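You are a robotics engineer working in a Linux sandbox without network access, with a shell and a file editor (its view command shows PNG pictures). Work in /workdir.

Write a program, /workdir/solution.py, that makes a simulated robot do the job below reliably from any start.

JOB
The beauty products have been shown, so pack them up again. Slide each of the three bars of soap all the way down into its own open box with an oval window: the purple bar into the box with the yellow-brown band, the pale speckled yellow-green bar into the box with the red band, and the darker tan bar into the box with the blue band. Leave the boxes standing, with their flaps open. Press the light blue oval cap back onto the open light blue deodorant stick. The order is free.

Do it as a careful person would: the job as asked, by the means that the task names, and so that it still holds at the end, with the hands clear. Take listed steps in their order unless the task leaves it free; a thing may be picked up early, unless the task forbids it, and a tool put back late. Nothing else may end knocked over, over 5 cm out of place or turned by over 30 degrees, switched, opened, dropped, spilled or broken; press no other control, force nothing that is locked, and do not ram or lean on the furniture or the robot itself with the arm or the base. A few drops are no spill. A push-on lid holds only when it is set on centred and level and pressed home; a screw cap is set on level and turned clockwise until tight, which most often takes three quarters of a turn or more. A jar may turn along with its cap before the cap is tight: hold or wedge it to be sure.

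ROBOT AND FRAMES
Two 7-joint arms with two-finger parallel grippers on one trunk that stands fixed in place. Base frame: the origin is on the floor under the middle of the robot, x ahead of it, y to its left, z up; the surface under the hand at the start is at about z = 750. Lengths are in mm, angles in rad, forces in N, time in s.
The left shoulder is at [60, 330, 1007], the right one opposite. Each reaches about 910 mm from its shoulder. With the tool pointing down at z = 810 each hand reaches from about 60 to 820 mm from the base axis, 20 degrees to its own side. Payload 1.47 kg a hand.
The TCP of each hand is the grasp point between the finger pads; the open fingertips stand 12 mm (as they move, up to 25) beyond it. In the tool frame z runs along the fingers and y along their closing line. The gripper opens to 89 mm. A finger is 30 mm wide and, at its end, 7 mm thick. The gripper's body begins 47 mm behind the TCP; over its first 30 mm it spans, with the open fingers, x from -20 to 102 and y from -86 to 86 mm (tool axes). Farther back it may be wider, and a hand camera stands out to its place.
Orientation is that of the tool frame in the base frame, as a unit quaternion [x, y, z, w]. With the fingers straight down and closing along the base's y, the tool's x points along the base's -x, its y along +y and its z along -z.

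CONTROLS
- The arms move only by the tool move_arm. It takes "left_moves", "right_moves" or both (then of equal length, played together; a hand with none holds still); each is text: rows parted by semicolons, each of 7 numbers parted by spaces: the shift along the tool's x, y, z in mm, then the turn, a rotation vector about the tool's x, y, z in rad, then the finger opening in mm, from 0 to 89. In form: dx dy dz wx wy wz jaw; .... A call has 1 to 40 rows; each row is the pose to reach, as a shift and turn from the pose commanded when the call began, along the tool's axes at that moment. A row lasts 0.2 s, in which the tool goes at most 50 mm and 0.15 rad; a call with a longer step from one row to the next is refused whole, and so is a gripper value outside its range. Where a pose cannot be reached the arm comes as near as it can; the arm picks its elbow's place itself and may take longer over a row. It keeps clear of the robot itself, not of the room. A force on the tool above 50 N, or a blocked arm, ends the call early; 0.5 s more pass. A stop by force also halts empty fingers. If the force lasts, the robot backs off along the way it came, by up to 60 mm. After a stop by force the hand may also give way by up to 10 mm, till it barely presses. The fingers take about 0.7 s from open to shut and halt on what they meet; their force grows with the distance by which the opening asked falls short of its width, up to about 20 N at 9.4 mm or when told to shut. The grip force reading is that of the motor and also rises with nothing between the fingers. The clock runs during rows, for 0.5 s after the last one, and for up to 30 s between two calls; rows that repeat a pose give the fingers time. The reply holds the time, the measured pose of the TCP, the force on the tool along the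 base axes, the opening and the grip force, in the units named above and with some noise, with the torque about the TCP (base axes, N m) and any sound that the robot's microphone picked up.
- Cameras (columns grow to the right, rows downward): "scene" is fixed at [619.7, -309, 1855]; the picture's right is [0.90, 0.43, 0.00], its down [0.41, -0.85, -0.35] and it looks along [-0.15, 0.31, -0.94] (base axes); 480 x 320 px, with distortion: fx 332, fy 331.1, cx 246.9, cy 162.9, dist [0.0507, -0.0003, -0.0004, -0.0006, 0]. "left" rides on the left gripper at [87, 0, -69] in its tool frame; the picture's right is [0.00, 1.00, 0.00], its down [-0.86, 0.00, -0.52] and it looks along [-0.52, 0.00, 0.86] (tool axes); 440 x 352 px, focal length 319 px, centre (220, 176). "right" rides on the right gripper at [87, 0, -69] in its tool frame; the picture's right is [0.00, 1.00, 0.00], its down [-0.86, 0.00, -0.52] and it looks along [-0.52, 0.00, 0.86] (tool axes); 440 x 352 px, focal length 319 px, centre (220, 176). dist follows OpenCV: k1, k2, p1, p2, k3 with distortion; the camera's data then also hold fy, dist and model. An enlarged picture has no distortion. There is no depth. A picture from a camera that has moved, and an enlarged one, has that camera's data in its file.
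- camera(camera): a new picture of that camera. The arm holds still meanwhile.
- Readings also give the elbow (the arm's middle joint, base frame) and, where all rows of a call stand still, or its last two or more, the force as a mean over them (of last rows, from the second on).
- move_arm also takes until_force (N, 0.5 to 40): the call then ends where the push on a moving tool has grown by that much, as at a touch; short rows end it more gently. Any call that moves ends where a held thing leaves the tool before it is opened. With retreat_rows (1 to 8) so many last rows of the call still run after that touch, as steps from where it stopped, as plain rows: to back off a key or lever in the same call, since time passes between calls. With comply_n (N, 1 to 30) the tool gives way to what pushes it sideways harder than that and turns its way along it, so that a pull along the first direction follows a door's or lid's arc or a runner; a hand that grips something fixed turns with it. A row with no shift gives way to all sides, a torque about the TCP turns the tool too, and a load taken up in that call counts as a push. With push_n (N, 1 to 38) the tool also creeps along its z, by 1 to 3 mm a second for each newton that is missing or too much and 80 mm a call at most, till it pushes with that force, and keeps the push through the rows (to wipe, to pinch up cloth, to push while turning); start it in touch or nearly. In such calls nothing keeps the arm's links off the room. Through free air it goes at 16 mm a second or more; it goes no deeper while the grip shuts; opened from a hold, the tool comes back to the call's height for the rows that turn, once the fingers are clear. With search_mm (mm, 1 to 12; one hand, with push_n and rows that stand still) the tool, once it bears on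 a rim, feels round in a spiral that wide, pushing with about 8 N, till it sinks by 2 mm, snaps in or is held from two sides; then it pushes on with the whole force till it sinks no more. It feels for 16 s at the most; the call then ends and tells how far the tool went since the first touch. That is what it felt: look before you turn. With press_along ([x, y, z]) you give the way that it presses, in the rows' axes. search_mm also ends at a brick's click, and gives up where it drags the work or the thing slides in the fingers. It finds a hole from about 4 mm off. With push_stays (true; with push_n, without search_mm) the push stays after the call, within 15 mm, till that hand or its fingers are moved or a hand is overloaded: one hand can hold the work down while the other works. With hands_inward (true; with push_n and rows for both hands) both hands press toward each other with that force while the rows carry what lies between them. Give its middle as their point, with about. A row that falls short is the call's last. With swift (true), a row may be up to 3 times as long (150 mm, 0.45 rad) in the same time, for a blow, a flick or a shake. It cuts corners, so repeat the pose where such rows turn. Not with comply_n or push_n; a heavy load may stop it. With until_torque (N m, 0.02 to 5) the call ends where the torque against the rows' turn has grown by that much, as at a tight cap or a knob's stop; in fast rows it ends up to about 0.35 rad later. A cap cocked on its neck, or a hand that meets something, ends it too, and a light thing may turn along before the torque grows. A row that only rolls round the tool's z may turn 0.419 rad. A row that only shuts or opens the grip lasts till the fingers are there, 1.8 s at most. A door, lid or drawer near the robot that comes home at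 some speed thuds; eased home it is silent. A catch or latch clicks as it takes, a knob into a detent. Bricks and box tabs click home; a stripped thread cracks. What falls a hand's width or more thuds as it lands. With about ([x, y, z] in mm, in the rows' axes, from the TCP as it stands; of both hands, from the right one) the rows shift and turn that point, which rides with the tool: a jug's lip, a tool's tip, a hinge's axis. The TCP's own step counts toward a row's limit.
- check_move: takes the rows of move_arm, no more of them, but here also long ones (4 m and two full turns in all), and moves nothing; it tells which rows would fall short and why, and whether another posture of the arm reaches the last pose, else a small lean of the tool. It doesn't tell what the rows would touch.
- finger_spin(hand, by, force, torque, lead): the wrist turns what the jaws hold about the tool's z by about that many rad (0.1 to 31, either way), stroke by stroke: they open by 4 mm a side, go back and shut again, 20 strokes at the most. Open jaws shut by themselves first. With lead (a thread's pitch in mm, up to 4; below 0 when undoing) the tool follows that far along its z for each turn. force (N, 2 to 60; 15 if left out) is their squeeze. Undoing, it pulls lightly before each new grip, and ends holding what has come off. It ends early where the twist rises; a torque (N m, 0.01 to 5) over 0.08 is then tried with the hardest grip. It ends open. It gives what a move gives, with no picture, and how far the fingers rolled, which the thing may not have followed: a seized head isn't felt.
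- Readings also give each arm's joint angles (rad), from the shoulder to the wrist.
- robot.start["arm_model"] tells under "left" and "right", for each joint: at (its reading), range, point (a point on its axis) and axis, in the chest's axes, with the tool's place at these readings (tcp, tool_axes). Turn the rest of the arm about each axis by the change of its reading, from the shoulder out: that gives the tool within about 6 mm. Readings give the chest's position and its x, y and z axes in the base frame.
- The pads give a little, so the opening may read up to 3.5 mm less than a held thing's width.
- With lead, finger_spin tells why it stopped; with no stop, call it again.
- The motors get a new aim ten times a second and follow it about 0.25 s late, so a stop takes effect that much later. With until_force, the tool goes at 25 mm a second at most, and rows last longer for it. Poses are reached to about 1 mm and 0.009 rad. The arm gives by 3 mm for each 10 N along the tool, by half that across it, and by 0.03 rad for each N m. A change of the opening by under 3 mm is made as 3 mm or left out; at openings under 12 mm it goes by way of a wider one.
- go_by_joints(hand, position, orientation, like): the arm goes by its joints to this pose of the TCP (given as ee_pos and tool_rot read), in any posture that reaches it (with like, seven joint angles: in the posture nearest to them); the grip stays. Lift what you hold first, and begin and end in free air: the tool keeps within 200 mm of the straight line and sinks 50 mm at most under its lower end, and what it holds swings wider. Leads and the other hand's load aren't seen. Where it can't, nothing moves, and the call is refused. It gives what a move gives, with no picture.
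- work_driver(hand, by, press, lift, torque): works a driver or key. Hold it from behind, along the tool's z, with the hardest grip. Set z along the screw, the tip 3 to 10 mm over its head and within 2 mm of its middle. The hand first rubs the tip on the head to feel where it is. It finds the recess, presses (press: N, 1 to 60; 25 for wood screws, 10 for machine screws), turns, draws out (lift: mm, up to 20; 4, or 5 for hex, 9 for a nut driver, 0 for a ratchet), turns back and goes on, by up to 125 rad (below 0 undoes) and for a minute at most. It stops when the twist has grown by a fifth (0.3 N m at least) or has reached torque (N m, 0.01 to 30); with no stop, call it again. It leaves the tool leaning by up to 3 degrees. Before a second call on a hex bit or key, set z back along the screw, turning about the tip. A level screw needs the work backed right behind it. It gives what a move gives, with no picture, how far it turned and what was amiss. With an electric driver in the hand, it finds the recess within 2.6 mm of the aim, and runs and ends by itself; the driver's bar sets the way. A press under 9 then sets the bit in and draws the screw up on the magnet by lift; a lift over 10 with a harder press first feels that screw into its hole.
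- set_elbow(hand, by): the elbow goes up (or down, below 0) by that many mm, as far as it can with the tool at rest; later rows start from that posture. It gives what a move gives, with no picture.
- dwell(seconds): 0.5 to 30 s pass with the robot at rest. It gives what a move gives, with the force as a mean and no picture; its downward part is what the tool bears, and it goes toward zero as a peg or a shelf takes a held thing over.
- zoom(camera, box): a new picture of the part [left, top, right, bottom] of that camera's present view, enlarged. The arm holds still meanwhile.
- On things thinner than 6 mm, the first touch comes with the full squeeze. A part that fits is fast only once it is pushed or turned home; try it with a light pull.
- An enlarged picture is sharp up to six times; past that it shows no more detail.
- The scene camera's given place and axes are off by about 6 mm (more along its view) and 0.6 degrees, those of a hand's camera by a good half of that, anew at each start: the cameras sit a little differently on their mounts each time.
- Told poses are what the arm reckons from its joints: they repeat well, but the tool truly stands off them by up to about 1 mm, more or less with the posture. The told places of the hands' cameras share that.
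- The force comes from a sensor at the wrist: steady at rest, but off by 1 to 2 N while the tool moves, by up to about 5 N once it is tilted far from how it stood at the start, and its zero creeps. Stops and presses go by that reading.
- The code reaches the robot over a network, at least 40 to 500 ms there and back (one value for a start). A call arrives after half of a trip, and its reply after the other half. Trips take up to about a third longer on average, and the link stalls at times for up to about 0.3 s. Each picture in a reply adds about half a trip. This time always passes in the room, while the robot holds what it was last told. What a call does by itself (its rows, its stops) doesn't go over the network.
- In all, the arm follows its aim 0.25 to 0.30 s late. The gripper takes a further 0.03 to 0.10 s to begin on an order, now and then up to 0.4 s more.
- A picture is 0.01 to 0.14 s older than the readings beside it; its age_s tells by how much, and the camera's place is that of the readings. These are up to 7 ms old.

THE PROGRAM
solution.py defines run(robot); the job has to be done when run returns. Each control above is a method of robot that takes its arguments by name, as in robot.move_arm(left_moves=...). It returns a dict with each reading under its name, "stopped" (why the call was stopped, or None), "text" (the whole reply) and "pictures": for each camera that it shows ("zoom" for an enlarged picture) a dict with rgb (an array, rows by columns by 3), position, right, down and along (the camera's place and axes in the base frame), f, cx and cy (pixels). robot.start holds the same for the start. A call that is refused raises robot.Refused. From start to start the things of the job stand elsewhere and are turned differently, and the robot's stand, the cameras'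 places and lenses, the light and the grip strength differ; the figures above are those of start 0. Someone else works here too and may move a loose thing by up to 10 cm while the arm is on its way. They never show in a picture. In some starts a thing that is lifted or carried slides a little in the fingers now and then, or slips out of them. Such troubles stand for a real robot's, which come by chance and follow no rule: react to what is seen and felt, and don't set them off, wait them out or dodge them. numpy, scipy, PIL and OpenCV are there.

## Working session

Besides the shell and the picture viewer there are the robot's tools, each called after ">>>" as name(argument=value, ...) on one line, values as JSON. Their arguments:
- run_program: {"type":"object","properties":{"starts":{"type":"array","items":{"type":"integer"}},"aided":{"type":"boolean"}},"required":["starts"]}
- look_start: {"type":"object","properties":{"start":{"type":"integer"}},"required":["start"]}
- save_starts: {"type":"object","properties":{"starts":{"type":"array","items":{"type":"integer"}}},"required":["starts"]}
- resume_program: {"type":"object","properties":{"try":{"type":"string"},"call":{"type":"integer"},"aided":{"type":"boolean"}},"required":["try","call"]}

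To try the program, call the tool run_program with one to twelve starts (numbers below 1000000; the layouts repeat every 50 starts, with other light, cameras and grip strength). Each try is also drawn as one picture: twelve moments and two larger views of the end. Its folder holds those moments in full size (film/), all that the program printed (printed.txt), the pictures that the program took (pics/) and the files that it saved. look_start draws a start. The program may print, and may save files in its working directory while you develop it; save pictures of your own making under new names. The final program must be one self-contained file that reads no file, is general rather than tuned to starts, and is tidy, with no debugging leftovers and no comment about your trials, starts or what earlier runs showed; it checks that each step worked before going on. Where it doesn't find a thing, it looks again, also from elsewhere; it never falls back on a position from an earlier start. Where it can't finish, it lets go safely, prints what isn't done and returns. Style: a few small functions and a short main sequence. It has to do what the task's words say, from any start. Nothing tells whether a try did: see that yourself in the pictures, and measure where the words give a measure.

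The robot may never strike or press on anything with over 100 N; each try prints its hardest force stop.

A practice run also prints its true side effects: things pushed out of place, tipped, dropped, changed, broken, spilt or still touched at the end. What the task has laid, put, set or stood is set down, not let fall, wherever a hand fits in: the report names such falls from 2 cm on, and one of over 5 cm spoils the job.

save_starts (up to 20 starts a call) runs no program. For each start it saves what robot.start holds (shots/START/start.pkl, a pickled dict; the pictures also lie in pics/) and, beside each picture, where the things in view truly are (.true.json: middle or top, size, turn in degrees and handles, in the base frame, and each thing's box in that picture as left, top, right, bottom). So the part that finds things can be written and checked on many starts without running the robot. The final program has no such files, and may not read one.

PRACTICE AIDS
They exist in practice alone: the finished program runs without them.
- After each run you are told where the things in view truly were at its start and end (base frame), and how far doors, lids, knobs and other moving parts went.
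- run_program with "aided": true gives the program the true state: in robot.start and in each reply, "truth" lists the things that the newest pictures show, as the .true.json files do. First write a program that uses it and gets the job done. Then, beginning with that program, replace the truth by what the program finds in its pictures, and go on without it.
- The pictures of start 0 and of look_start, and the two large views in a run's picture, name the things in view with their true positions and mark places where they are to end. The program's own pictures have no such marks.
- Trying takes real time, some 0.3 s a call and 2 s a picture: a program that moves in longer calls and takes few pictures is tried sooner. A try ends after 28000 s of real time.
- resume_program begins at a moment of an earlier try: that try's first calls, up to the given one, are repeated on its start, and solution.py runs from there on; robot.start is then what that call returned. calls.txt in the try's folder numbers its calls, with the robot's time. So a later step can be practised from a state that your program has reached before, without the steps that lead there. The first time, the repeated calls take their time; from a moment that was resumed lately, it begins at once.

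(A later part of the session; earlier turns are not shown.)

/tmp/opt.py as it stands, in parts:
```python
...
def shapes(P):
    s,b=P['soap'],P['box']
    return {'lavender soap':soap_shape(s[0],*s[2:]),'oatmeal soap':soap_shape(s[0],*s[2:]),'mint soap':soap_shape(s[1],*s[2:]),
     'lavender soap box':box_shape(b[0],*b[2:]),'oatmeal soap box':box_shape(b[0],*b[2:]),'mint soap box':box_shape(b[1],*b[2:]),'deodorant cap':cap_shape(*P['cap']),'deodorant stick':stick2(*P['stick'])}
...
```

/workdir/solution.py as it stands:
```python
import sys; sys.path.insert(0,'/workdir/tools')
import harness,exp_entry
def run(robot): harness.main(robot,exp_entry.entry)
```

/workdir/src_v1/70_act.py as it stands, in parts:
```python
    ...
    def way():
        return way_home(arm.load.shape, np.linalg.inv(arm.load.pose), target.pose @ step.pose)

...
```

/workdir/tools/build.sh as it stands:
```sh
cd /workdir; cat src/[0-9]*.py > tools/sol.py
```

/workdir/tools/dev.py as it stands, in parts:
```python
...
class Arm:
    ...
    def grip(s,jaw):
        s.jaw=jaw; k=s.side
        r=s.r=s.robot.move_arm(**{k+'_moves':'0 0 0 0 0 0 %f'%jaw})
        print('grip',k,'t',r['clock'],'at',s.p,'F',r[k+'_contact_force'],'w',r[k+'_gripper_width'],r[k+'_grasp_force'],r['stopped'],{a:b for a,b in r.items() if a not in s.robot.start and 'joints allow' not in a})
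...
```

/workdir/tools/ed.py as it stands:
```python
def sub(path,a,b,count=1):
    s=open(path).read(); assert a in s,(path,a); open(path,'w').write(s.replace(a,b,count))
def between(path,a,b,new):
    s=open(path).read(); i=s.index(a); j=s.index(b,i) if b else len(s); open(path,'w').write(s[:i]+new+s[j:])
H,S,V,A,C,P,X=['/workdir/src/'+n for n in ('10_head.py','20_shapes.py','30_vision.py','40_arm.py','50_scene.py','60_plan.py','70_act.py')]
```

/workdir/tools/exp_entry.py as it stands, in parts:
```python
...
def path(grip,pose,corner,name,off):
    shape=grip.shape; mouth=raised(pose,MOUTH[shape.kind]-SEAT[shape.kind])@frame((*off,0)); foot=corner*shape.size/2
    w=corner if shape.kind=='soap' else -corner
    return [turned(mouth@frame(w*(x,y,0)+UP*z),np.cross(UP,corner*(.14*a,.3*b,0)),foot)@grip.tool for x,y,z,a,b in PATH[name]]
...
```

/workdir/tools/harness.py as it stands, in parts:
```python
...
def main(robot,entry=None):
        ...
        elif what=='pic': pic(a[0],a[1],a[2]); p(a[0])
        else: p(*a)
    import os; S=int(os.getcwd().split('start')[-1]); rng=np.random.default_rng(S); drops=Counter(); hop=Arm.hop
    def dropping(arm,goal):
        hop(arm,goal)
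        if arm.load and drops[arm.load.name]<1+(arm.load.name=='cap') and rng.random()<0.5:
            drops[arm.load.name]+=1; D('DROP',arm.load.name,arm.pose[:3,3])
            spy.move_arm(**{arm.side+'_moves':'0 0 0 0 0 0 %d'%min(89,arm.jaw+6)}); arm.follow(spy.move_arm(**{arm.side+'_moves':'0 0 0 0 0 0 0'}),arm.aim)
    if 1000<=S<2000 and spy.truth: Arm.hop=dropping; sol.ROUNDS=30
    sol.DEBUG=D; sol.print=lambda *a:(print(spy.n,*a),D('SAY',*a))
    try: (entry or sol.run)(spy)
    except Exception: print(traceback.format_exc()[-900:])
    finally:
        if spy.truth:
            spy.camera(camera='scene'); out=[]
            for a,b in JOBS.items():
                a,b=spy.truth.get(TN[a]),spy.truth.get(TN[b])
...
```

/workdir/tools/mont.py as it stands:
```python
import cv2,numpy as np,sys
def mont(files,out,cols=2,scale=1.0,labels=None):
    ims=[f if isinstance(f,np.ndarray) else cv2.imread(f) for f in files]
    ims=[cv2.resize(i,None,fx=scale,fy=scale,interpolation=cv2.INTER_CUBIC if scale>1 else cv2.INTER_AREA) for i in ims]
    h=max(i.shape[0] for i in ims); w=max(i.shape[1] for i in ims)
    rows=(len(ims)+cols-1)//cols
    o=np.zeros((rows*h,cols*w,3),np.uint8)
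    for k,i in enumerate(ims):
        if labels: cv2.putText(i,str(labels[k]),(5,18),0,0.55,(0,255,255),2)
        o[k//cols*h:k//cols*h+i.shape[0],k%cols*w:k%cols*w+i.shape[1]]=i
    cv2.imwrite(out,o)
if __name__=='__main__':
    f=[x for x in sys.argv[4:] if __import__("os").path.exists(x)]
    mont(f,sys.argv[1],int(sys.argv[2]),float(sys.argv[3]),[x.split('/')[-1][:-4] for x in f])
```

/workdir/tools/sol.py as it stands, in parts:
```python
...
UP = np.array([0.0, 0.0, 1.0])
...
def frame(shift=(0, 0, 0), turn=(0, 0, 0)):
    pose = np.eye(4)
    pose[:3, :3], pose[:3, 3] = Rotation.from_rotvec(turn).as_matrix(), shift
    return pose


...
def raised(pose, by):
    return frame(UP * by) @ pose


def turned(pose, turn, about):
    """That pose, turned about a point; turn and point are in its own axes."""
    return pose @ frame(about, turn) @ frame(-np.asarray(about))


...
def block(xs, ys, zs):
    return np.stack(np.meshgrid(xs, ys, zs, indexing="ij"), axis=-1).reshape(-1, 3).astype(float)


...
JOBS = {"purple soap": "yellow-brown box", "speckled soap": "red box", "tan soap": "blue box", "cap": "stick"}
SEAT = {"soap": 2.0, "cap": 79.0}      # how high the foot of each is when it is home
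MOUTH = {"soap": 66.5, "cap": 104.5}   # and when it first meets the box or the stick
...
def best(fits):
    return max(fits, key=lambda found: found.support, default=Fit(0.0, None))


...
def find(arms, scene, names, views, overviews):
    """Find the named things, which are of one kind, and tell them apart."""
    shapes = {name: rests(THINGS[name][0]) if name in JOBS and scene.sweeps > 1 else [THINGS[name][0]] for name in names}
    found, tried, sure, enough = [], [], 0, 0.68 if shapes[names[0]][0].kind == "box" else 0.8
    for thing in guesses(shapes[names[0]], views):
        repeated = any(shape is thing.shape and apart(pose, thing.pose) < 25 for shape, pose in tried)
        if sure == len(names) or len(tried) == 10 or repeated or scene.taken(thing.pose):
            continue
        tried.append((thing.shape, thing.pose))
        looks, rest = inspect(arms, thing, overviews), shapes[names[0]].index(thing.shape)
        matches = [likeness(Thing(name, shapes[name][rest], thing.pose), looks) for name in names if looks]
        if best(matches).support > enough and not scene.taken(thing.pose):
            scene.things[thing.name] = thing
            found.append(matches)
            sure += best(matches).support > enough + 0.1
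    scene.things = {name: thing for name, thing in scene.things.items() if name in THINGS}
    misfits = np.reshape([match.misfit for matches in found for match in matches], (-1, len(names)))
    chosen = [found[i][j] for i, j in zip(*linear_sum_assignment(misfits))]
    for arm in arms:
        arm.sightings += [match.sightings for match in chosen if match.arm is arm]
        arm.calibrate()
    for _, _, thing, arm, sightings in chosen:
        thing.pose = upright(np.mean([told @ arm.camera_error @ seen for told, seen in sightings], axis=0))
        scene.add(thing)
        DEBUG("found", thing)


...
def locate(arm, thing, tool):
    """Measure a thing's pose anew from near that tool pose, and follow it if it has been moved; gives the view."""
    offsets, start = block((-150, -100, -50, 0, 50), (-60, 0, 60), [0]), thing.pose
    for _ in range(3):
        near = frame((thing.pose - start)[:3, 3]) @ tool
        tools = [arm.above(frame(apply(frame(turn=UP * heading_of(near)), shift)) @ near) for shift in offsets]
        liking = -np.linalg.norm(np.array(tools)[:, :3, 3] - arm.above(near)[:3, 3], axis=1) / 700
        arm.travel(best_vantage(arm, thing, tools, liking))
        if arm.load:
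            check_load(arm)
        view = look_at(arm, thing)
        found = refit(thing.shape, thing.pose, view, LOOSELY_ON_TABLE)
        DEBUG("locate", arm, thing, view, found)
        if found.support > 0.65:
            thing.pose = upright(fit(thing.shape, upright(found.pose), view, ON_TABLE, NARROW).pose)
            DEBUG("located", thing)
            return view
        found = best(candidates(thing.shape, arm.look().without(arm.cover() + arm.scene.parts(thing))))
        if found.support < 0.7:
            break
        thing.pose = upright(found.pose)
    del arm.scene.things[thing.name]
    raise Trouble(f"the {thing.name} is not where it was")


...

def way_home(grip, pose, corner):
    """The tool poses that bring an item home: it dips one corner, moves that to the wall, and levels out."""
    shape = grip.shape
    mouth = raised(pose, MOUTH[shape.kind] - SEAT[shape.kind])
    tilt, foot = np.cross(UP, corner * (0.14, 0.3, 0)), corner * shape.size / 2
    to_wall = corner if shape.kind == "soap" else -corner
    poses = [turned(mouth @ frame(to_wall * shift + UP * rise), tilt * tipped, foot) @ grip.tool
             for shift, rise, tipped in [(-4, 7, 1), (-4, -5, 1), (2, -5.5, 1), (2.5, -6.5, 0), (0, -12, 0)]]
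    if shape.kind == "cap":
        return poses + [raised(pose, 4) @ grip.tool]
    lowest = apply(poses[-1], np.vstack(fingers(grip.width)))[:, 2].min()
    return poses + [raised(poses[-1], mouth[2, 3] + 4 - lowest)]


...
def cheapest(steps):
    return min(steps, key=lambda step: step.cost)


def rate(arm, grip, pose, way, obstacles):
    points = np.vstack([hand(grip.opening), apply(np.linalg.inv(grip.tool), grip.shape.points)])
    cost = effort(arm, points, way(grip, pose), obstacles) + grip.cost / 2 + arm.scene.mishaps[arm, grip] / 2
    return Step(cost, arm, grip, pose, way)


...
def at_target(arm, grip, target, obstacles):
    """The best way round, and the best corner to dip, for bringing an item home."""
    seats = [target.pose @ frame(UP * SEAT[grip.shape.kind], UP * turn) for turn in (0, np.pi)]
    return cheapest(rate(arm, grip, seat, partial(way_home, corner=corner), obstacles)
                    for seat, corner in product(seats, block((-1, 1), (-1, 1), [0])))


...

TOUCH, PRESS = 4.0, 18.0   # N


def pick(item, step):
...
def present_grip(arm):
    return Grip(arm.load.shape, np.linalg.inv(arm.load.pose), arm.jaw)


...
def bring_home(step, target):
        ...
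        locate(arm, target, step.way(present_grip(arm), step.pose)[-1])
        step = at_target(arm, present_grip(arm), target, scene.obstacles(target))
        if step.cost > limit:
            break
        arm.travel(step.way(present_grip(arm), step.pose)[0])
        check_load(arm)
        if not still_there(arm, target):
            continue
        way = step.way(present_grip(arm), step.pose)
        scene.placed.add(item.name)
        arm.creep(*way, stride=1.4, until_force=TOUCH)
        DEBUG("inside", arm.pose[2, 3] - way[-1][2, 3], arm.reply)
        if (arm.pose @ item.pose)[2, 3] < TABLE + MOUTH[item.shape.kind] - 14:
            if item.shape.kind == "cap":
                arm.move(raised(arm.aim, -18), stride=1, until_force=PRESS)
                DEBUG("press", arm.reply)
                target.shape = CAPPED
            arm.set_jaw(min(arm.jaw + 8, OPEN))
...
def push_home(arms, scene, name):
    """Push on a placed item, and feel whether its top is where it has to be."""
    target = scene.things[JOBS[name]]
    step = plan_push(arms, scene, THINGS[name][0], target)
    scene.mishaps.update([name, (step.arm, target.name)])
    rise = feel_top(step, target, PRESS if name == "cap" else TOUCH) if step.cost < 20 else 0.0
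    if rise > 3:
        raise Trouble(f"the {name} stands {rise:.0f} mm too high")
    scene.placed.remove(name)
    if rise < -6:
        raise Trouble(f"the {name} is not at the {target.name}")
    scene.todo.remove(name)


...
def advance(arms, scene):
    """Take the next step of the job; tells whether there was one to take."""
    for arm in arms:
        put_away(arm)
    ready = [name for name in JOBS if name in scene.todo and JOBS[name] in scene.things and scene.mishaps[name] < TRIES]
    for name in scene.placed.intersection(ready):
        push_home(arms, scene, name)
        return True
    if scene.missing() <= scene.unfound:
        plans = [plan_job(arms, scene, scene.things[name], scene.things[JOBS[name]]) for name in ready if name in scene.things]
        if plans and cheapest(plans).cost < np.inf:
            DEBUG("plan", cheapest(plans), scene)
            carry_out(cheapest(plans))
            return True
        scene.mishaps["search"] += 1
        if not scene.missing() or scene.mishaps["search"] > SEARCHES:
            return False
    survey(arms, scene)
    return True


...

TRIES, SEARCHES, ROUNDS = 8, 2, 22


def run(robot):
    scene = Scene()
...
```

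```bash
cd /workdir
python - <<'E'
import sys; sys.path.insert(0,'tools')
from ed import *
between(P,'def way_home','    if shape.kind == "cap":\n        return poses','''def way_home(grip, pose, corner):
    """The tool poses that bring an item home: it dips a corner or an end, moves that to the wall, and levels out."""
    shape = grip.shape
    mouth = raised(pose, MOUTH[shape.kind] - SEAT[shape.kind])
    to_wall, dip = (corner, (0.14, 0.3, 0)) if shape.kind == "soap" else (-corner, 0.22)
    poses = [turned(mouth @ frame(to_wall * shift + UP * rise), np.cross(UP, corner * dip) * tipped, corner * shape.size / 2) @ grip.tool
             for shift, rise, tipped in [(-4.5, 7, 1), (-4.5, -5, 1), (2.3, -5.3, 1), (2.5, -6.3, 0), (0, -12, 0)]]
''')
sub(P,'''    return cheapest(rate(arm, grip, seat, partial(way_home, corner=corner), obstacles)
                    for seat, corner in product(seats, block((-1, 1), (-1, 1), [0])))''','''    corners = block((-1, 1), (-1, 1) if grip.shape.kind == "soap" else [0], [0])
    return cheapest(rate(arm, grip, seat, partial(way_home, corner=corner), obstacles) for seat, corner in product(seats, corners))''')
sub(X,"    for _ in range(3):\n        locate(arm, target","    for nudge in (0, 0, 1.8, -1.8):\n        locate(arm, target")
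sub(X,"        way = step.way(present_grip(arm), step.pose)\n","        way = step.way(present_grip(arm), step.pose @ frame((0, nudge, 0)))\n")
sub(C,'''0.68 if shapes[names[0]][0].kind == "box" else 0.8''','''0.68 if shapes[names[0]][0].kind == "box" else 0.85''')
sub(C,"sure += best(matches).support > enough + 0.1","sure += best(matches).support > 0.3 + 0.7 * enough")
sub(X,'''    scene.mishaps.update([name, (step.arm, target.name)])''','''    scene.mishaps.update([target.name, (step.arm, target.name)])''')
sub(X,'''    ready = [name for name in JOBS if name in scene.todo and JOBS[name] in scene.things and scene.mishaps[name] < TRIES]
    for name in scene.placed.intersection(ready):
        push_home(arms, scene, name)
        return True
''','''    pending = [name for name in JOBS if name in scene.todo and JOBS[name] in scene.things]
    for name in pending:
        if name in scene.placed and scene.mishaps[JOBS[name]] < PUSHES:
            push_home(arms, scene, name)
            return True
    ready = [name for name in pending if name in scene.things and scene.mishaps[name] < CARRIES]
''')
sub(X,"for name in ready if name in scene.things]","for name in ready]")
sub(X,"TRIES, SEARCHES, ROUNDS = 8, 2, 22\n\n\n","")
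sub(X,"TOUCH, PRESS = 4.0, 18.0   # N\n","TOUCH, PRESS = 4.0, 18.0   # N\nCARRIES, PUSHES, SEARCHES, ROUNDS = 12, 5, 3, 45   # at most: for each item, and in all\n")
sub('tools/harness.py',"; sol.ROUNDS=30","")
E
sh tools/build.sh; cp /tmp/sol_h.py solution.py; cat solution.py; python tools/plansim.py "[2,18,20,34]"
```

```text
import sys; sys.path.insert(0,'/workdir/tools')
import harness
def run(robot): harness.main(robot)
2 tan:lT0(0.0+0.1) pur:rT15(0.0+0.1) cap:rT15(0.9+7.1) 18s
18 pur:rT0(0.0+0.1) tan:lT0(0.1+0.1) cap:lT30(0.5+0.4) spe:lT0>360,84(0.0+0.0) spe:rE62(0.7+7.8) 29s
20 cap:lT0(0.5+0.5) tan:rT45>696,84(1.1+0.8) tan:lT15(0.0+0.1) spe:lE45>648,84(1.1+0.9) spe:lT0(0.1+0.2) pur:lT30(4.9+0.8) 55s
34 pur:lT30(0.3+0.3) tan:lE30(0.5+0.5) cap:lE30(0.4+1.1) spe:lT62>456,324(12.0+1.1) spe:lE30(0.5+0.4) 28s
```

>>> run_program(starts=[2002,2018,2020,2034,2037,2032], aided=true)

```text
start 2002: the program ran to its end; ended at 553 s after 290 calls; force stops 0; side effects: none; picture: runs/028_start2002/film.png
truly, at the start (base frame, mm): lavender soap middle [259.0, -61.0, 778.0], turned -104.0 degrees; lavender soap box top [715.0, -34.0, 752.0], turned 169.0 degrees; mint soap middle [333.0, -90.0, 778.0], turned 99.0 degrees; mint soap box top [596.0, -175.0, 752.0], turned 136.0 degrees; oatmeal soap middle [470.0, -91.0, 778.0], turned 107.0 degrees; oatmeal soap box top [526.0, 90.0, 752.0], turned -80.0 degrees; deodorant stick middle [778.0, -91.0, 802.0], turned -6.0 degrees; oatmeal soap box flap middle [557.0, 95.0, 823.0], turned to 160.0 degrees (shut 0.0, open 160.0); oatmeal soap box middle [526.0, 90.0, 783.0], turned -80.0 degrees; deodorant cap middle [520.0, 190.0, 767.0], turned -90.0 degrees; mint soap box flap middle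 [574.0, -197.0, 823.0], turned to 160.0 degrees (shut 0.0, open 160.0); mint soap box middle [596.0, -175.0, 783.0], turned 136.0 degrees; perfume vial middle [571.0, -257.0, 758.0], turned -93.0 degrees; body butter jar lid middle [667.0, 260.0, 808.0], turned -76.0 degrees; perfume sample box flap middle [573.0, -311.0, 759.0], turned to 0.0 degrees (shut 0.0, open 160.0); body butter jar middle [667.0, 260.0, 780.0], turned -76.0 degrees
truly, at the end (base frame, mm): lavender soap middle [716.0, -30.0, 780.0], turned -12.0 degrees; mint soap middle [596.0, -176.0, 780.0], turned 136.0 degrees; oatmeal soap middle [522.0, 91.0, 780.0], turned 98.0 degrees; deodorant stick middle [779.0, -91.0, 802.0], turned -7.0 degrees
truly, parts that move: oatmeal soap box flap turns from 0 (shut) to 160 (open) degrees: 160 at the start, 159.9 to 160 on the way, 160 at the end; mint soap box flap turns from 0 (shut) to 160 (open) degrees: 160 at the start, 160 to 160 on the way, 160 at the end; perfume sample box flap turns from 0 (shut) to 160 (open) degrees: 0 at the start, 0 to 0 on the way, 0 at the end; lavender soap box flap turns from 0 (shut) to 160 (open) degrees: 160 at the start, 159 to 160 on the way, 160 at the end; yellow cage hook turns from 0 (shut) to 80 (open) degrees: -0 at the start, -0 to -0 on the way, -0 at the end; face oil box flap turns from 0 (shut) to 160 (open) degrees: -0 at the start, -0 to -0 on the way, -0 at the end; mirror head turns from 0 (shut) to 35 (open) degrees: 0 at the start, 0 to 0 on the way, 0 at the end; face sponge box flap turns from 0 (shut) to 160 (open) degrees: -0 at the start, -0 to -0 on the way, -0 at the end
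ok ok ok ok cpu 115

start 2018: the program ran to its end; ended at 729 s after 338 calls; force stops 0; side effects: none; picture: runs/028_start2018/film.png
truly, at the start (base frame, mm): lavender soap middle [411.0, -132.0, 778.0], turned -120.0 degrees; lavender soap box top [539.0, -46.0, 752.0], turned -93.0 degrees; mint soap middle [336.0, -21.0, 778.0], turned 133.0 degrees; mint soap box top [885.0, -41.0, 752.0], turned -41.0 degrees; oatmeal soap middle [409.0, 337.0, 778.0], turned -62.0 degrees; oatmeal soap box top [486.0, 104.0, 752.0], turned -158.0 degrees; deodorant stick middle [781.0, 39.0, 802.0], turned -62.0 degrees; lavender soap box flap middle [570.0, -48.0, 823.0], turned to 160.0 degrees (shut 0.0, open 160.0); lavender soap box middle [539.0, -46.0, 783.0], turned -93.0 degrees; oatmeal soap box flap middle [498.0, 75.0, 823.0], turned to 160.0 degrees (shut 0.0, open 160.0); oatmeal soap box middle [486.0, 104.0, 783.0], turned -158.0 degrees; deodorant cap middle [570.0, 240.0, 767.0], turned -90.0 degrees; perfume vial middle [621.0, -207.0, 758.0], turned -93.0 degrees; perfume sample box flap middle [623.0, -261.0, 759.0], turned to 0.0 degrees (shut 0.0, open 160.0); perfume cap middle [665.0, -209.0, 758.0], turned -93.0 degrees; perfume sample box middle [663.0, -263.0, 759.0], turned 87.0 degrees
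truly, at the end (base frame, mm): lavender soap middle [536.0, -47.0, 780.0], turned -93.0 degrees; mint soap middle [878.0, -45.0, 780.0], turned 139.0 degrees; oatmeal soap middle [485.0, 104.0, 780.0], turned 23.0 degrees; deodorant stick middle [781.0, 39.0, 802.0], turned -61.0 degrees
truly, parts that move: lavender soap box flap turns from 0 (shut) to 160 (open) degrees: 160 at the start, 160 to 160 on the way, 160 at the end; oatmeal soap box flap turns from 0 (shut) to 160 (open) degrees: 160 at the start, 159.3 to 160 on the way, 159.3 at the end; perfume sample box flap turns from 0 (shut) to 160 (open) degrees: 0 at the start, 0 to 0 on the way, 0 at the end; yellow cage lid turns from 0 (shut) to 105 (open) degrees: -0 at the start, -0 to -0 on the way, -0 at the end; black cage lid turns from 0 (shut) to 105 (open) degrees: -0 at the start, -0 to -0 on the way, -0 at the end; face sponge box flap turns from 0 (shut) to 160 (open) degrees: -0 at the start, -0 to -0 on the way, -0 at the end; face oil box flap turns from 0 (shut) to 160 (open) degrees: -0 at the start, -0 to -0 on the way, -0 at the end; diffuser gift box flap turns from 0 (shut) to 160 (open) degrees: -0 at the start, -0 to -0 on the way, -0 at the end
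234 the speckled soap caught on the red box
243 the speckled soap caught on the red box
252 the speckled soap caught on the red box
261 the speckled soap caught on the red box
262 the speckled soap would not go to the red box in this grip
302 the speckled soap stands 26 mm too high
310 the speckled soap stands 26 mm too high
318 the speckled soap stands 26 mm too high
326 the speckled soap stands 26 mm too high
334 the speckled soap stands 26 mm too high
337 not done: the speckled soap is not home at the red box
ok ok ok ok cpu 114

start 2020: the program ran to its end; ended at 525 s after 276 calls; force stops 0; side effects: none; picture: runs/028_start2020/film.png
truly, at the start (base frame, mm): lavender soap middle [845.0, 457.0, 778.0], turned -139.0 degrees; lavender soap box top [582.0, 491.0, 752.0], turned -99.0 degrees; mint soap middle [834.0, 602.0, 778.0], turned 139.0 degrees; mint soap box top [409.0, 450.0, 752.0], turned 98.0 degrees; oatmeal soap middle [879.0, 16.0, 778.0], turned 29.0 degrees; oatmeal soap box top [733.0, 460.0, 752.0], turned -111.0 degrees; deodorant stick middle [237.0, 218.0, 802.0], turned -54.0 degrees; mint soap box flap middle [378.0, 446.0, 823.0], turned to 160.0 degrees (shut 0.0, open 160.0); face sponge box flap middle [515.0, 597.0, 854.0], turned to -0.0 degrees (shut 0.0, open 160.0); mint soap box middle [409.0, 450.0, 783.0], turned 98.0 degrees; face sponge middle [443.0, 533.0, 765.0]; face sponge box middle [518.0, 598.0, 809.0], turned 100.0 degrees; lavender soap box flap middle [612.0, 486.0, 823.0], turned to 160.0 degrees (shut 0.0, open 160.0); body brush middle [305.0, 410.0, 773.0], turned 96.0 degrees; foundation cap middle [463.0, 111.0, 820.0], turned 99.0 degrees; hair slide middle [340.0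, 542.0, 752.0], turned 78.0 degrees
truly, at the end (base frame, mm): lavender soap middle [582.0, 492.0, 780.0], turned -98.0 degrees; mint soap middle [413.0, 450.0, 780.0], turned -82.0 degrees; oatmeal soap middle [733.0, 461.0, 780.0], turned 69.0 degrees; deodorant stick middle [238.0, 218.0, 802.0], turned -54.0 degrees; mirror head middle [465.0, -420.0, 950.0], turned to 0.0 degrees (shut 0.0, open 35.0); face sponge box flap middle [515.0, 597.0, 854.0], turned to -0.0 degrees (shut 0.0, open 160.0); silk hydrangea bunch middle [517.0, 869.0, 876.0], turned 90.0 degrees; mint soap box flap middle [381.0, 447.0, 823.0], turned to 160.0 degrees (shut 0.0, open 160.0); diffuser gift box flap middle [295.0, 851.0, 881.0], turned to -0.0 degrees (shut 0.0, open 160.0); face sponge box middle [518.0, 598.0, 809.0], turned 100.0 degrees
truly, parts that move: mint soap box flap turns from 0 (shut) to 160 (open) degrees: 160 at the start, 160 to 160 on the way, 160 at the end; face sponge box flap turns from 0 (shut) to 160 (open) degrees: -0 at the start, -0 to -0 on the way, -0 at the end; lavender soap box flap turns from 0 (shut) to 160 (open) degrees: 160 at the start, 160 to 160 on the way, 160 at the end; mirror head turns from 0 (shut) to 35 (open) degrees: 0 at the start, 0 to 0 on the way, 0 at the end; face oil box flap turns from 0 (shut) to 160 (open) degrees: -0 at the start, -0 to -0 on the way, -0 at the end; oatmeal soap box flap turns from 0 (shut) to 160 (open) degrees: 160 at the start, 160 to 160 on the way, 160 at the end; face brush head turns from 0 (shut) to 360 (open) degrees: 0 at the start, 0 to 0 on the way, 0 at the end; face brush power button slides from 0 (shut) to 2 (open) mm: -0 at the start, -0 to -0 on the way, -0 at the end
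ok ok ok ok cpu 127

start 2034: the program ran to its end; ended at 745 s after 427 calls; force stops 0; side effects: none; picture: runs/028_start2034/film.png
truly, at the start (base frame, mm): lavender soap middle [829.0, 356.0, 778.0], turned 144.0 degrees; lavender soap box top [627.0, 351.0, 752.0], turned -70.0 degrees; mint soap middle [920.0, 531.0, 778.0], turned 157.0 degrees; mint soap box top [773.0, 644.0, 752.0], turned -69.0 degrees; oatmeal soap middle [810.0, 82.0, 778.0], turned 81.0 degrees; oatmeal soap box top [575.0, 250.0, 752.0], turned 143.0 degrees; deodorant stick middle [228.0, 245.0, 802.0], turned 150.0 degrees; foundation cap middle [463.0, 111.0, 820.0], turned 99.0 degrees; primer tube middle [462.0, 69.0, 804.0], turned -79.0 degrees; body butter jar lid middle [583.0, 90.0, 808.0], turned 104.0 degrees; lipstick cap middle [418.0, 14.0, 797.0], turned 93.0 degrees; cleansing balm jar lid middle [428.0, -78.0, 787.0], turned 77.0 degrees; face sponge box flap middle [515.0, 597.0, 854.0], turned to -0.0 degrees (shut 0.0, open 160.0); foundation bottle middle [463.0, 111.0, 788.0], turned 99.0 degrees; body butter jar middle [583.0, 90.0, 780.0], turned 104.0 degrees; primer cap middle [463.0, 69.0, 762.0], turned -79.0 degrees
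truly, at the end (base frame, mm): lavender soap middle [628.0, 348.0, 780.0], turned 110.0 degrees; lavender soap box top [628.0, 349.0, 752.0], turned -70.0 degrees; mint soap middle [771.0, 646.0, 780.0], turned 112.0 degrees; mint soap box top [771.0, 645.0, 752.0], turned -68.0 degrees; oatmeal soap middle [575.0, 251.0, 780.0], turned 143.0 degrees; deodorant stick middle [228.0, 246.0, 802.0], turned 151.0 degrees; mirror head middle [465.0, -420.0, 950.0], turned to 0.0 degrees (shut 0.0, open 35.0); face sponge box flap middle [515.0, 597.0, 854.0], turned to -0.0 degrees (shut 0.0, open 160.0); silk hydrangea bunch middle [517.0, 868.0, 876.0], turned 90.0 degrees; diffuser gift box flap middle [295.0, 851.0, 881.0], turned to -0.0 degrees (shut 0.0, open 160.0); face sponge box middle [518.0, 598.0, 809.0], turned 100.0 degrees
truly, parts that move: face sponge box flap turns from 0 (shut) to 160 (open) degrees: -0 at the start, -0 to -0 on the way, -0 at the end; mirror head turns from 0 (shut) to 35 (open) degrees: 0 at the start, 0 to 0 on the way, 0 at the end; face oil box flap turns from 0 (shut) to 160 (open) degrees: -0 at the start, -0 to -0 on the way, -0 at the end; lavender soap box flap turns from 0 (shut) to 160 (open) degrees: 160 at the start, 160 to 160 on the way, 160 at the end; oatmeal soap box flap turns from 0 (shut) to 160 (open) degrees: 160 at the start, 159.7 to 160 on the way, 159.7 at the end; diffuser gift box flap turns from 0 (shut) to 160 (open) degrees: -0 at the start, -0 to -0 on the way, -0 at the end; mint soap box flap turns from 0 (shut) to 160 (open) degrees: 160 at the start, 159.8 to 160 on the way, 159.8 at the end; citrus perfume spray head slides from 0 (shut) to 2 (open) mm: -0 at the start, -0 to -0 on the way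, -0 at the end
132 the tan soap has slipped out of the fingers
257 the cap caught on the stick
265 the cap caught on the stick
269 the cap would not go to the stick in this grip
297 the cap has slipped out of the fingers
ok ok ok ok cpu 166

start 2037: the program ran to its end; ended at 443 s after 224 calls; force stops 0; side effects: none; picture: runs/028_start2037/film.png
truly, at the start (base frame, mm): lavender soap middle [337.0, 162.0, 778.0], turned -162.0 degrees; lavender soap box top [603.0, -37.0, 752.0], turned 130.0 degrees; mint soap middle [293.0, -175.0, 778.0], turned 131.0 degrees; mint soap box top [435.0, 4.0, 752.0], turned -107.0 degrees; oatmeal soap middle [294.0, 274.0, 778.0], turned -80.0 degrees; oatmeal soap box top [718.0, 13.0, 752.0], turned -122.0 degrees; deodorant stick middle [887.0, 250.0, 802.0], turned 51.0 degrees; mint soap box flap middle [465.0, -5.0, 823.0], turned to 160.0 degrees (shut 0.0, open 160.0); lavender soap box flap middle [579.0, -57.0, 823.0], turned to 160.0 degrees (shut 0.0, open 160.0); mint soap box middle [435.0, 4.0, 783.0], turned -107.0 degrees; lavender soap box middle [603.0, -37.0, 783.0], turned 130.0 degrees; perfume vial middle [521.0, -207.0, 758.0], turned -93.0 degrees; perfume cap middle [565.0, -209.0, 758.0], turned -93.0 degrees; citrus perfume spray head middle [568.0, -209.0, 758.0], slid to -0.0 (shut 0.0, open 2.0); face sponge box flap middle [685.0, -197.0, 854.0], turned to -0.0 degrees (shut 0.0, open 160.0); perfume sample box flap middle [523.0, -261.0, 759.0], turned to 0.0 degrees (shut 0.0, open 160.0)
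truly, at the end (base frame, mm): lavender soap middle [604.0, -38.0, 780.0], turned 130.0 degrees; mint soap middle [432.0, 5.0, 780.0], turned -106.0 degrees; oatmeal soap middle [716.0, 15.0, 780.0], turned -122.0 degrees; oatmeal soap box top [717.0, 15.0, 752.0], turned -122.0 degrees; deodorant stick middle [888.0, 250.0, 802.0], turned 51.0 degrees; black cage lid middle [575.0, -500.0, 844.0], turned to -0.0 degrees (shut 0.0, open 105.0); silk hydrangea bunch middle [682.0, -469.0, 876.0], turned -90.0 degrees
truly, parts that move: mint soap box flap turns from 0 (shut) to 160 (open) degrees: 160 at the start, 160 to 160 on the way, 160 at the end; lavender soap box flap turns from 0 (shut) to 160 (open) degrees: 160 at the start, 160 to 160 on the way, 160 at the end; citrus perfume spray head slides from 0 (shut) to 2 (open) mm: -0 at the start, -0 to -0 on the way, -0 at the end; face sponge box flap turns from 0 (shut) to 160 (open) degrees: -0 at the start, -0 to -0 on the way, -0 at the end; perfume sample box flap turns from 0 (shut) to 160 (open) degrees: 0 at the start, 0 to 0 on the way, 0 at the end; yellow cage lid turns from 0 (shut) to 105 (open) degrees: -0 at the start, -0 to -0 on the way, -0 at the end; black cage lid turns from 0 (shut) to 105 (open) degrees: -0 at the start, -0 to -0 on the way, -0 at the end; oatmeal soap box flap turns from 0 (shut) to 160 (open) degrees: 160 at the start, 160 to 160 on the way, 160 at the end
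ok ok ok ok cpu 99

start 2032: the program ran to its end; ended at 754 s after 376 calls; force stops 0; side effects: none; picture: runs/028_start2032/film.png
truly, at the start (base frame, mm): lavender soap middle [350.0, -257.0, 778.0], turned 104.0 degrees; lavender soap box top [542.0, -53.0, 752.0], turned -91.0 degrees; mint soap middle [418.0, -430.0, 778.0], turned 28.0 degrees; mint soap box top [758.0, 25.0, 752.0], turned 135.0 degrees; oatmeal soap middle [376.0, -71.0, 778.0], turned -97.0 degrees; oatmeal soap box top [440.0, 99.0, 752.0], turned -27.0 degrees; deodorant stick middle [593.0, 184.0, 802.0], turned 81.0 degrees; oatmeal soap box flap middle [454.0, 127.0, 823.0], turned to 160.0 degrees (shut 0.0, open 160.0); oatmeal soap box middle [440.0, 99.0, 783.0], turned -27.0 degrees; deodorant cap middle [520.0, 190.0, 767.0], turned -90.0 degrees; lavender soap box flap middle [573.0, -54.0, 823.0], turned to 160.0 degrees (shut 0.0, open 160.0); body butter jar lid middle [667.0, 260.0, 808.0], turned -76.0 degrees; lavender soap box middle [542.0, -53.0, 783.0], turned -91.0 degrees; perfume vial middle [571.0, -257.0, 758.0], turned -93.0 degrees; body butter jar middle [667.0, 260.0, 780.0], turned -76.0 degrees; perfume sample box flap middle [573.0, -311.0, 759.0], turned to 0.0 degrees (shut 0.0, open 160.0)
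truly, at the end (base frame, mm): lavender soap middle [538.0, -53.0, 780.0], turned -91.0 degrees; mint soap middle [758.0, 25.0, 780.0], turned 134.0 degrees; oatmeal soap middle [437.0, 100.0, 780.0], turned 152.0 degrees; deodorant stick middle [594.0, 184.0, 802.0], turned 81.0 degrees
truly, parts that move: oatmeal soap box flap turns from 0 (shut) to 160 (open) degrees: 160 at the start, 160 to 160 on the way, 160 at the end; lavender soap box flap turns from 0 (shut) to 160 (open) degrees: 160 at the start, 160 to 160 on the way, 160 at the end; perfume sample box flap turns from 0 (shut) to 160 (open) degrees: 0 at the start, 0 to 0 on the way, 0 at the end; yellow cage hook turns from 0 (shut) to 80 (open) degrees: -0 at the start, -0 to -0 on the way, -0 at the end; yellow cage lid turns from 0 (shut) to 105 (open) degrees: -0 at the start, -0 to -0 on the way, -0 at the end; mint soap box flap turns from 0 (shut) to 160 (open) degrees: 160 at the start, 160 to 160 on the way, 160 at the end; face oil box flap turns from 0 (shut) to 160 (open) degrees: -0 at the start, -0 to -0 on the way, -0 at the end; mirror head turns from 0 (shut) to 35 (open) degrees: 0 at the start, 0 to 0 on the way, 0 at the end
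111 the tan soap has slipped out of the fingers
172 the purple soap has slipped out of the fingers
289 the tan soap caught on the blue box
ok ok ok ok cpu 217
```

```bash
cd /workdir; python tools/summ.py 028 | cut -c1-260
```

```text
028_start2002 t543 ferr 1.4 -.14/.86 .14/.91 .5/.91 .02/1.0 -.05/1.0 -.02/.72 -.03/.83 -.03/.62 .26/.97  low 0.64@35 0.80@79 0.76@83 0.71@87 0.84@91 0.50@94 0.01@98 0.67@104 
 120 tan:lT0(0.0+0.1) e[0.5 0.5 -1.1] in1 p[-0.4] 
 150 spe:rE0(0.3+0.3) check0.45@159 e[0.4 0.1 0.8] in-1 p[-0.6] 
 184 cap:rT15(1.0+5.2) held0.78@199 held0.77@202 e[-0.3 -0.3 -0.1] in-1 psnap p[-0.8] 
 252 pur:lT45(0.7+0.6) e[-0.6 -0.9 -0.4] in1 p[-0.3]
028_start2018 t728 ferr 103.5 -.17/.93 .16/.87 .5/.77 .28/1.0 -.04/1.0 .01/1.0  low 0.79@51 0.80@55 WRONG(red box vs deodorant stick [103.5 -79.2 -18.4] dyaw 21.4 tilt 0) 
 100 pur:rT0(0.0+0.1) e[1.6 0.8 1.1] in-1 p[-0.6] 
 131 tan:lT0(0.1+0.1) held0.76@151 e[0.9 0.1 -0.7] in1 p[-0.1] 
 164 cap:lT30(0.5+0.4) e[0.5 -0.3 -0.9] in1 psnap p[0.2] 
 194 spe:lT0>408,-108(0.0+0.0) 
 211 spe:lT62(0.9+9.8) held0.79@228 e[1.1 0.6 -1. ] in26 !234 held0.76@237 held0.77@240 e[1.2 0.5 -0.6] in27 !243 held0.78@246 e[0.1 0.4 -0.3] in27 !252 e[1. -0.1 -1. ] in28 !261 !262 
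 272 spe:lT55(0.8+9.0) held0.76@289 slid@289 e[2.3 0. -1.6] in9 p[26.] !302 p[25.8] !310 p[25.6] !318 p[25.9] !326 p[25.9] !334 !337
028_start2020 t518 ferr 2.2 .16/.97 -.17/.96 .58/.79 .04/1.0 .24/1.0 -.04/1.0  low 0.27@48 0.77@51 
 92 cap:lT0(0.6+0.5) e[-0.7 0.7 -0.4] in1 psnap p[0.6] 
 123 spe:lE45>600,228(1.1+0.9) 
 144 spe:lT0(0.1+0.2) e[0. -0.2 -0.1] in-0 p[-0.1] 
 175 tan:rT45>600,276(2.5+0.7) 
 206 tan:lT15(0.1+0.1) e[-0.4 -0.5 0.2] in0 p[0.2] 
 241 pur:lT30(5.3+0.3) e[-0.2 -1.1 -0.3] in1 p[0.]
028_start2032 t748 ferr 3.7 -.17/.9 .52/.65 .15/.86 .31/1.0 .02/1.0 -.06/1.0 -.03/1.01 .3/1.0 -.06/1.0 .3/1.01 .0/1.01 -.06/.99  low 0.80@38 0.84@42 0.81@53 
 101 tan:lT0(0.0+0.0) !111 
 157 pur:lT15(0.0+0.1) !172 
 216 pur:rT0(0.1+0.1) held0.55@232 e[1.5 0.4 0.3] in0 p[-0.4] 
 245 tan:l_E-32>456,-156(0.5+0.0) held0.77@258 slid@265 
 269 tan:lT0(0.1+0.0) e[0.3 0.8 -0.1] in28 !289 slid@295 e[0.2 1.2 -0.4] in0 p[0.1] 
 308 spe:rE30(0.5+0.4) held0.76@319 slid@326 e[-0.9 -0.4 1.2] in-1 p[-0.2] 
 342 cap:lE15(5.9+0.3) held0.60@354 slid@357 e[-1.5 0. -2.5] in0 psnap p[0.1]
028_start2034 t738 ferr 148.8 -.2/.97 .17/.98 .53/.84 -.0/1.01 .27/1.01 -.04/1.0  low 0.79@47 WRONG(red box vs mint soap [-148.8 111.8 5.6] dyaw -46.3 tilt 0) 
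 91 pur:lT30(0.3+0.3) slid@108 e[0.2 -0.3 -0.6] in0 p[-0.1] 
 122 tan:lE30(0.5+0.5) !132 
 175 tan:lE30(1.0+1.0) slid@190 e[0.6 -0.6 0.1] in0 p[-0.4] 
 207 cap:lE15>456,372(0.3+0.4) 
 226 cap:rT30(0.7+0.4) slid@252 slid@255 e[1. -1.1 -0.8] in15 !257 slid@263 e[1.3 -0.3 -1.3] in17 !265 !269 
 278 cap:lT15>456,372(0.1+0.1) !297 
 330 cap:rT30(0.7+0.9) slid@351 e[0.3 -0.8 -0.8] in-1 psnap p[-0.1] 
 364 spe:lT62>744,132(19.5+1.4) 
 390 spe:lE30(0.4+6.7) held0.75@411 e[-0.2 -0.9 -0.7] in1 p[-0.3]
028_start2037 t433 ferr 2.1 .16/.96 -.17/.92 .5/.92 .02/1.01 .29/1.01 -.04/.99  low 
 92 pur:lT0(0.0+0.0) slid@109 e[-1.3 0.6 -1.2] in1 p[-1.8] 
 122 spe:rT0(0.1+0.0) e[0.9 0. 1.2] in-0 p[0.] 
 155 tan:rT30(0.1+0.1) slid@170 e[0. -0.2 0.8] in-0 p[-0.] 
 186 cap:lE45(0.7+3.5) slid@204 e[-0.3 1.3 -2.6] in0 psnap p[-2.1]
```

```bash
cd /workdir && ls runs/028_start2018/ | tr '\n' ' ' | cut -c1-900; grep -E "^(233|234|242|243|290|291|292|301|302) " runs/028_start2018/log.txt | cut -c1-260; python tools/mont.py view/m.png 4 1 runs/028_start2018/d229* runs/028_start2018/d23[12]* runs/028_start2018/d238* runs/028_start2018/d29[5-8]* runs/028_start2018/film/07* runs/028_start2018/film/08* runs/028_start2018/film/10*
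```

```text
calls.txt d033_inspect.jpg d036_inspect.jpg d043_inspect.jpg d047_inspect.jpg d051_inspect.jpg d055_inspect.jpg d063_inspect.jpg d067_inspect.jpg d073_inspect.jpg d076_inspect.jpg d083_inspect.jpg d086_inspect.jpg d089_inspect.jpg d092_inspect.jpg d096_inspect.jpg d099_inspect.jpg d106_locate.jpg d108_check.jpg d111_held.jpg d115_held.jpg d116_locate.jpg d118_held.jpg d119_check.jpg d125_locate.jpg d138_locate.jpg d140_check.jpg d143_held.jpg d148_held.jpg d149_locate.jpg d151_held.jpg d152_check.jpg d158_locate.jpg d168_locate.jpg d170_check.jpg d173_held.jpg d178_held.jpg d179_locate.jpg d181_held.jpg d188_locate.jpg d199_locate.jpg d201_check.jpg d204_held.jpg d207_held.jpg d217_locate.jpg d219_check.jpg d222_held.jpg d228_held.jpg d229_locate.jpg d231_held.jpg d232_check.jpg d237_held.jpg d238_locate.jpg d240_held.jpg d241_check.jpg d246_held.jpg d247_locate.jpg d249_held.jpg d250_ch
233 511.9 move_arm {'left_moves': '40 rows', 'until_force': 4.0} [[853.5, -16.4, 873.0], [0.8, 2.8, -2.5], 25.0, [0.042, 1.312, 0.714, 0.976, -0.229, 0.014, -0.572]]  
234 513.9 move_arm {'left_moves': '19 rows', 'until_force': 4.0} [[853.5, -15.4, 871.6], [0.5, 2.6, -2.2], 25.0, [0.047, 1.307, 0.698, 0.972, -0.222, 0.024, -0.559]] stopped in row 5 (left hand): the force on the tool changed by as much as was asked; the comma
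242 532.8 move_arm {'left_moves': '40 rows', 'until_force': 4.0} [[852.7, -17.7, 872.8], [0.8, 2.9, -3.9], 25.0, [0.063, 1.295, 0.681, 0.988, -0.143, -0.003, -0.613]]  
243 534.6 move_arm {'left_moves': '19 rows', 'until_force': 4.0} [[852.6, -16.4, 872.2], [0.5, 2.4, -1.8], 25.0, [0.061, 1.292, 0.675, 0.99, -0.141, 0.0, -0.607]] stopped in row 5 (left hand): the force on the tool changed by as much as was asked; the commande
290 None zoom {'camera': 'left', 'box': [82, 137, 351, 352]}   {'1.64 times; it has an f, cx and cy of its own': ''}
291 634.9 move_arm {'left_moves': '40 rows', 'until_force': 4.0} [[850.5, -25.4, 875.7], [0.6, 2.9, -5.0], 25.0, [0.035, 1.36, 0.838, 0.824, -0.826, 0.304, -0.075]]  
292 639.4 move_arm {'left_moves': '20 rows', 'until_force': 4.0} [[851.2, -24.6, 856.9], [0.6, 2.5, -3.5], 25.0, [0.049, 1.398, 0.831, 0.794, -0.817, 0.293, -0.094]] stopped in row 18 (left hand): the force on the tool changed by as much as was asked; the comm
301 658.7 move_arm {'left_moves': '4 rows'} [[854.9, -28.6, 911.2], [0.1, 3.0, -3.9], 0.0, [0.035, 1.335, 0.878, 0.801, -0.735, 0.328, -0.187]]  
302 660.6 move_arm {'left_moves': '1 rows'} [[854.9, -28.6, 911.2], [0.0, 2.7, -3.5], 89.0, [0.035, 1.337, 0.878, 0.801, -0.735, 0.328, -0.188]]  {'left_mean force': [0.03, 2.76, -3.61], 'right_mean force': [0.49, 0.26, 0.3]}
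```

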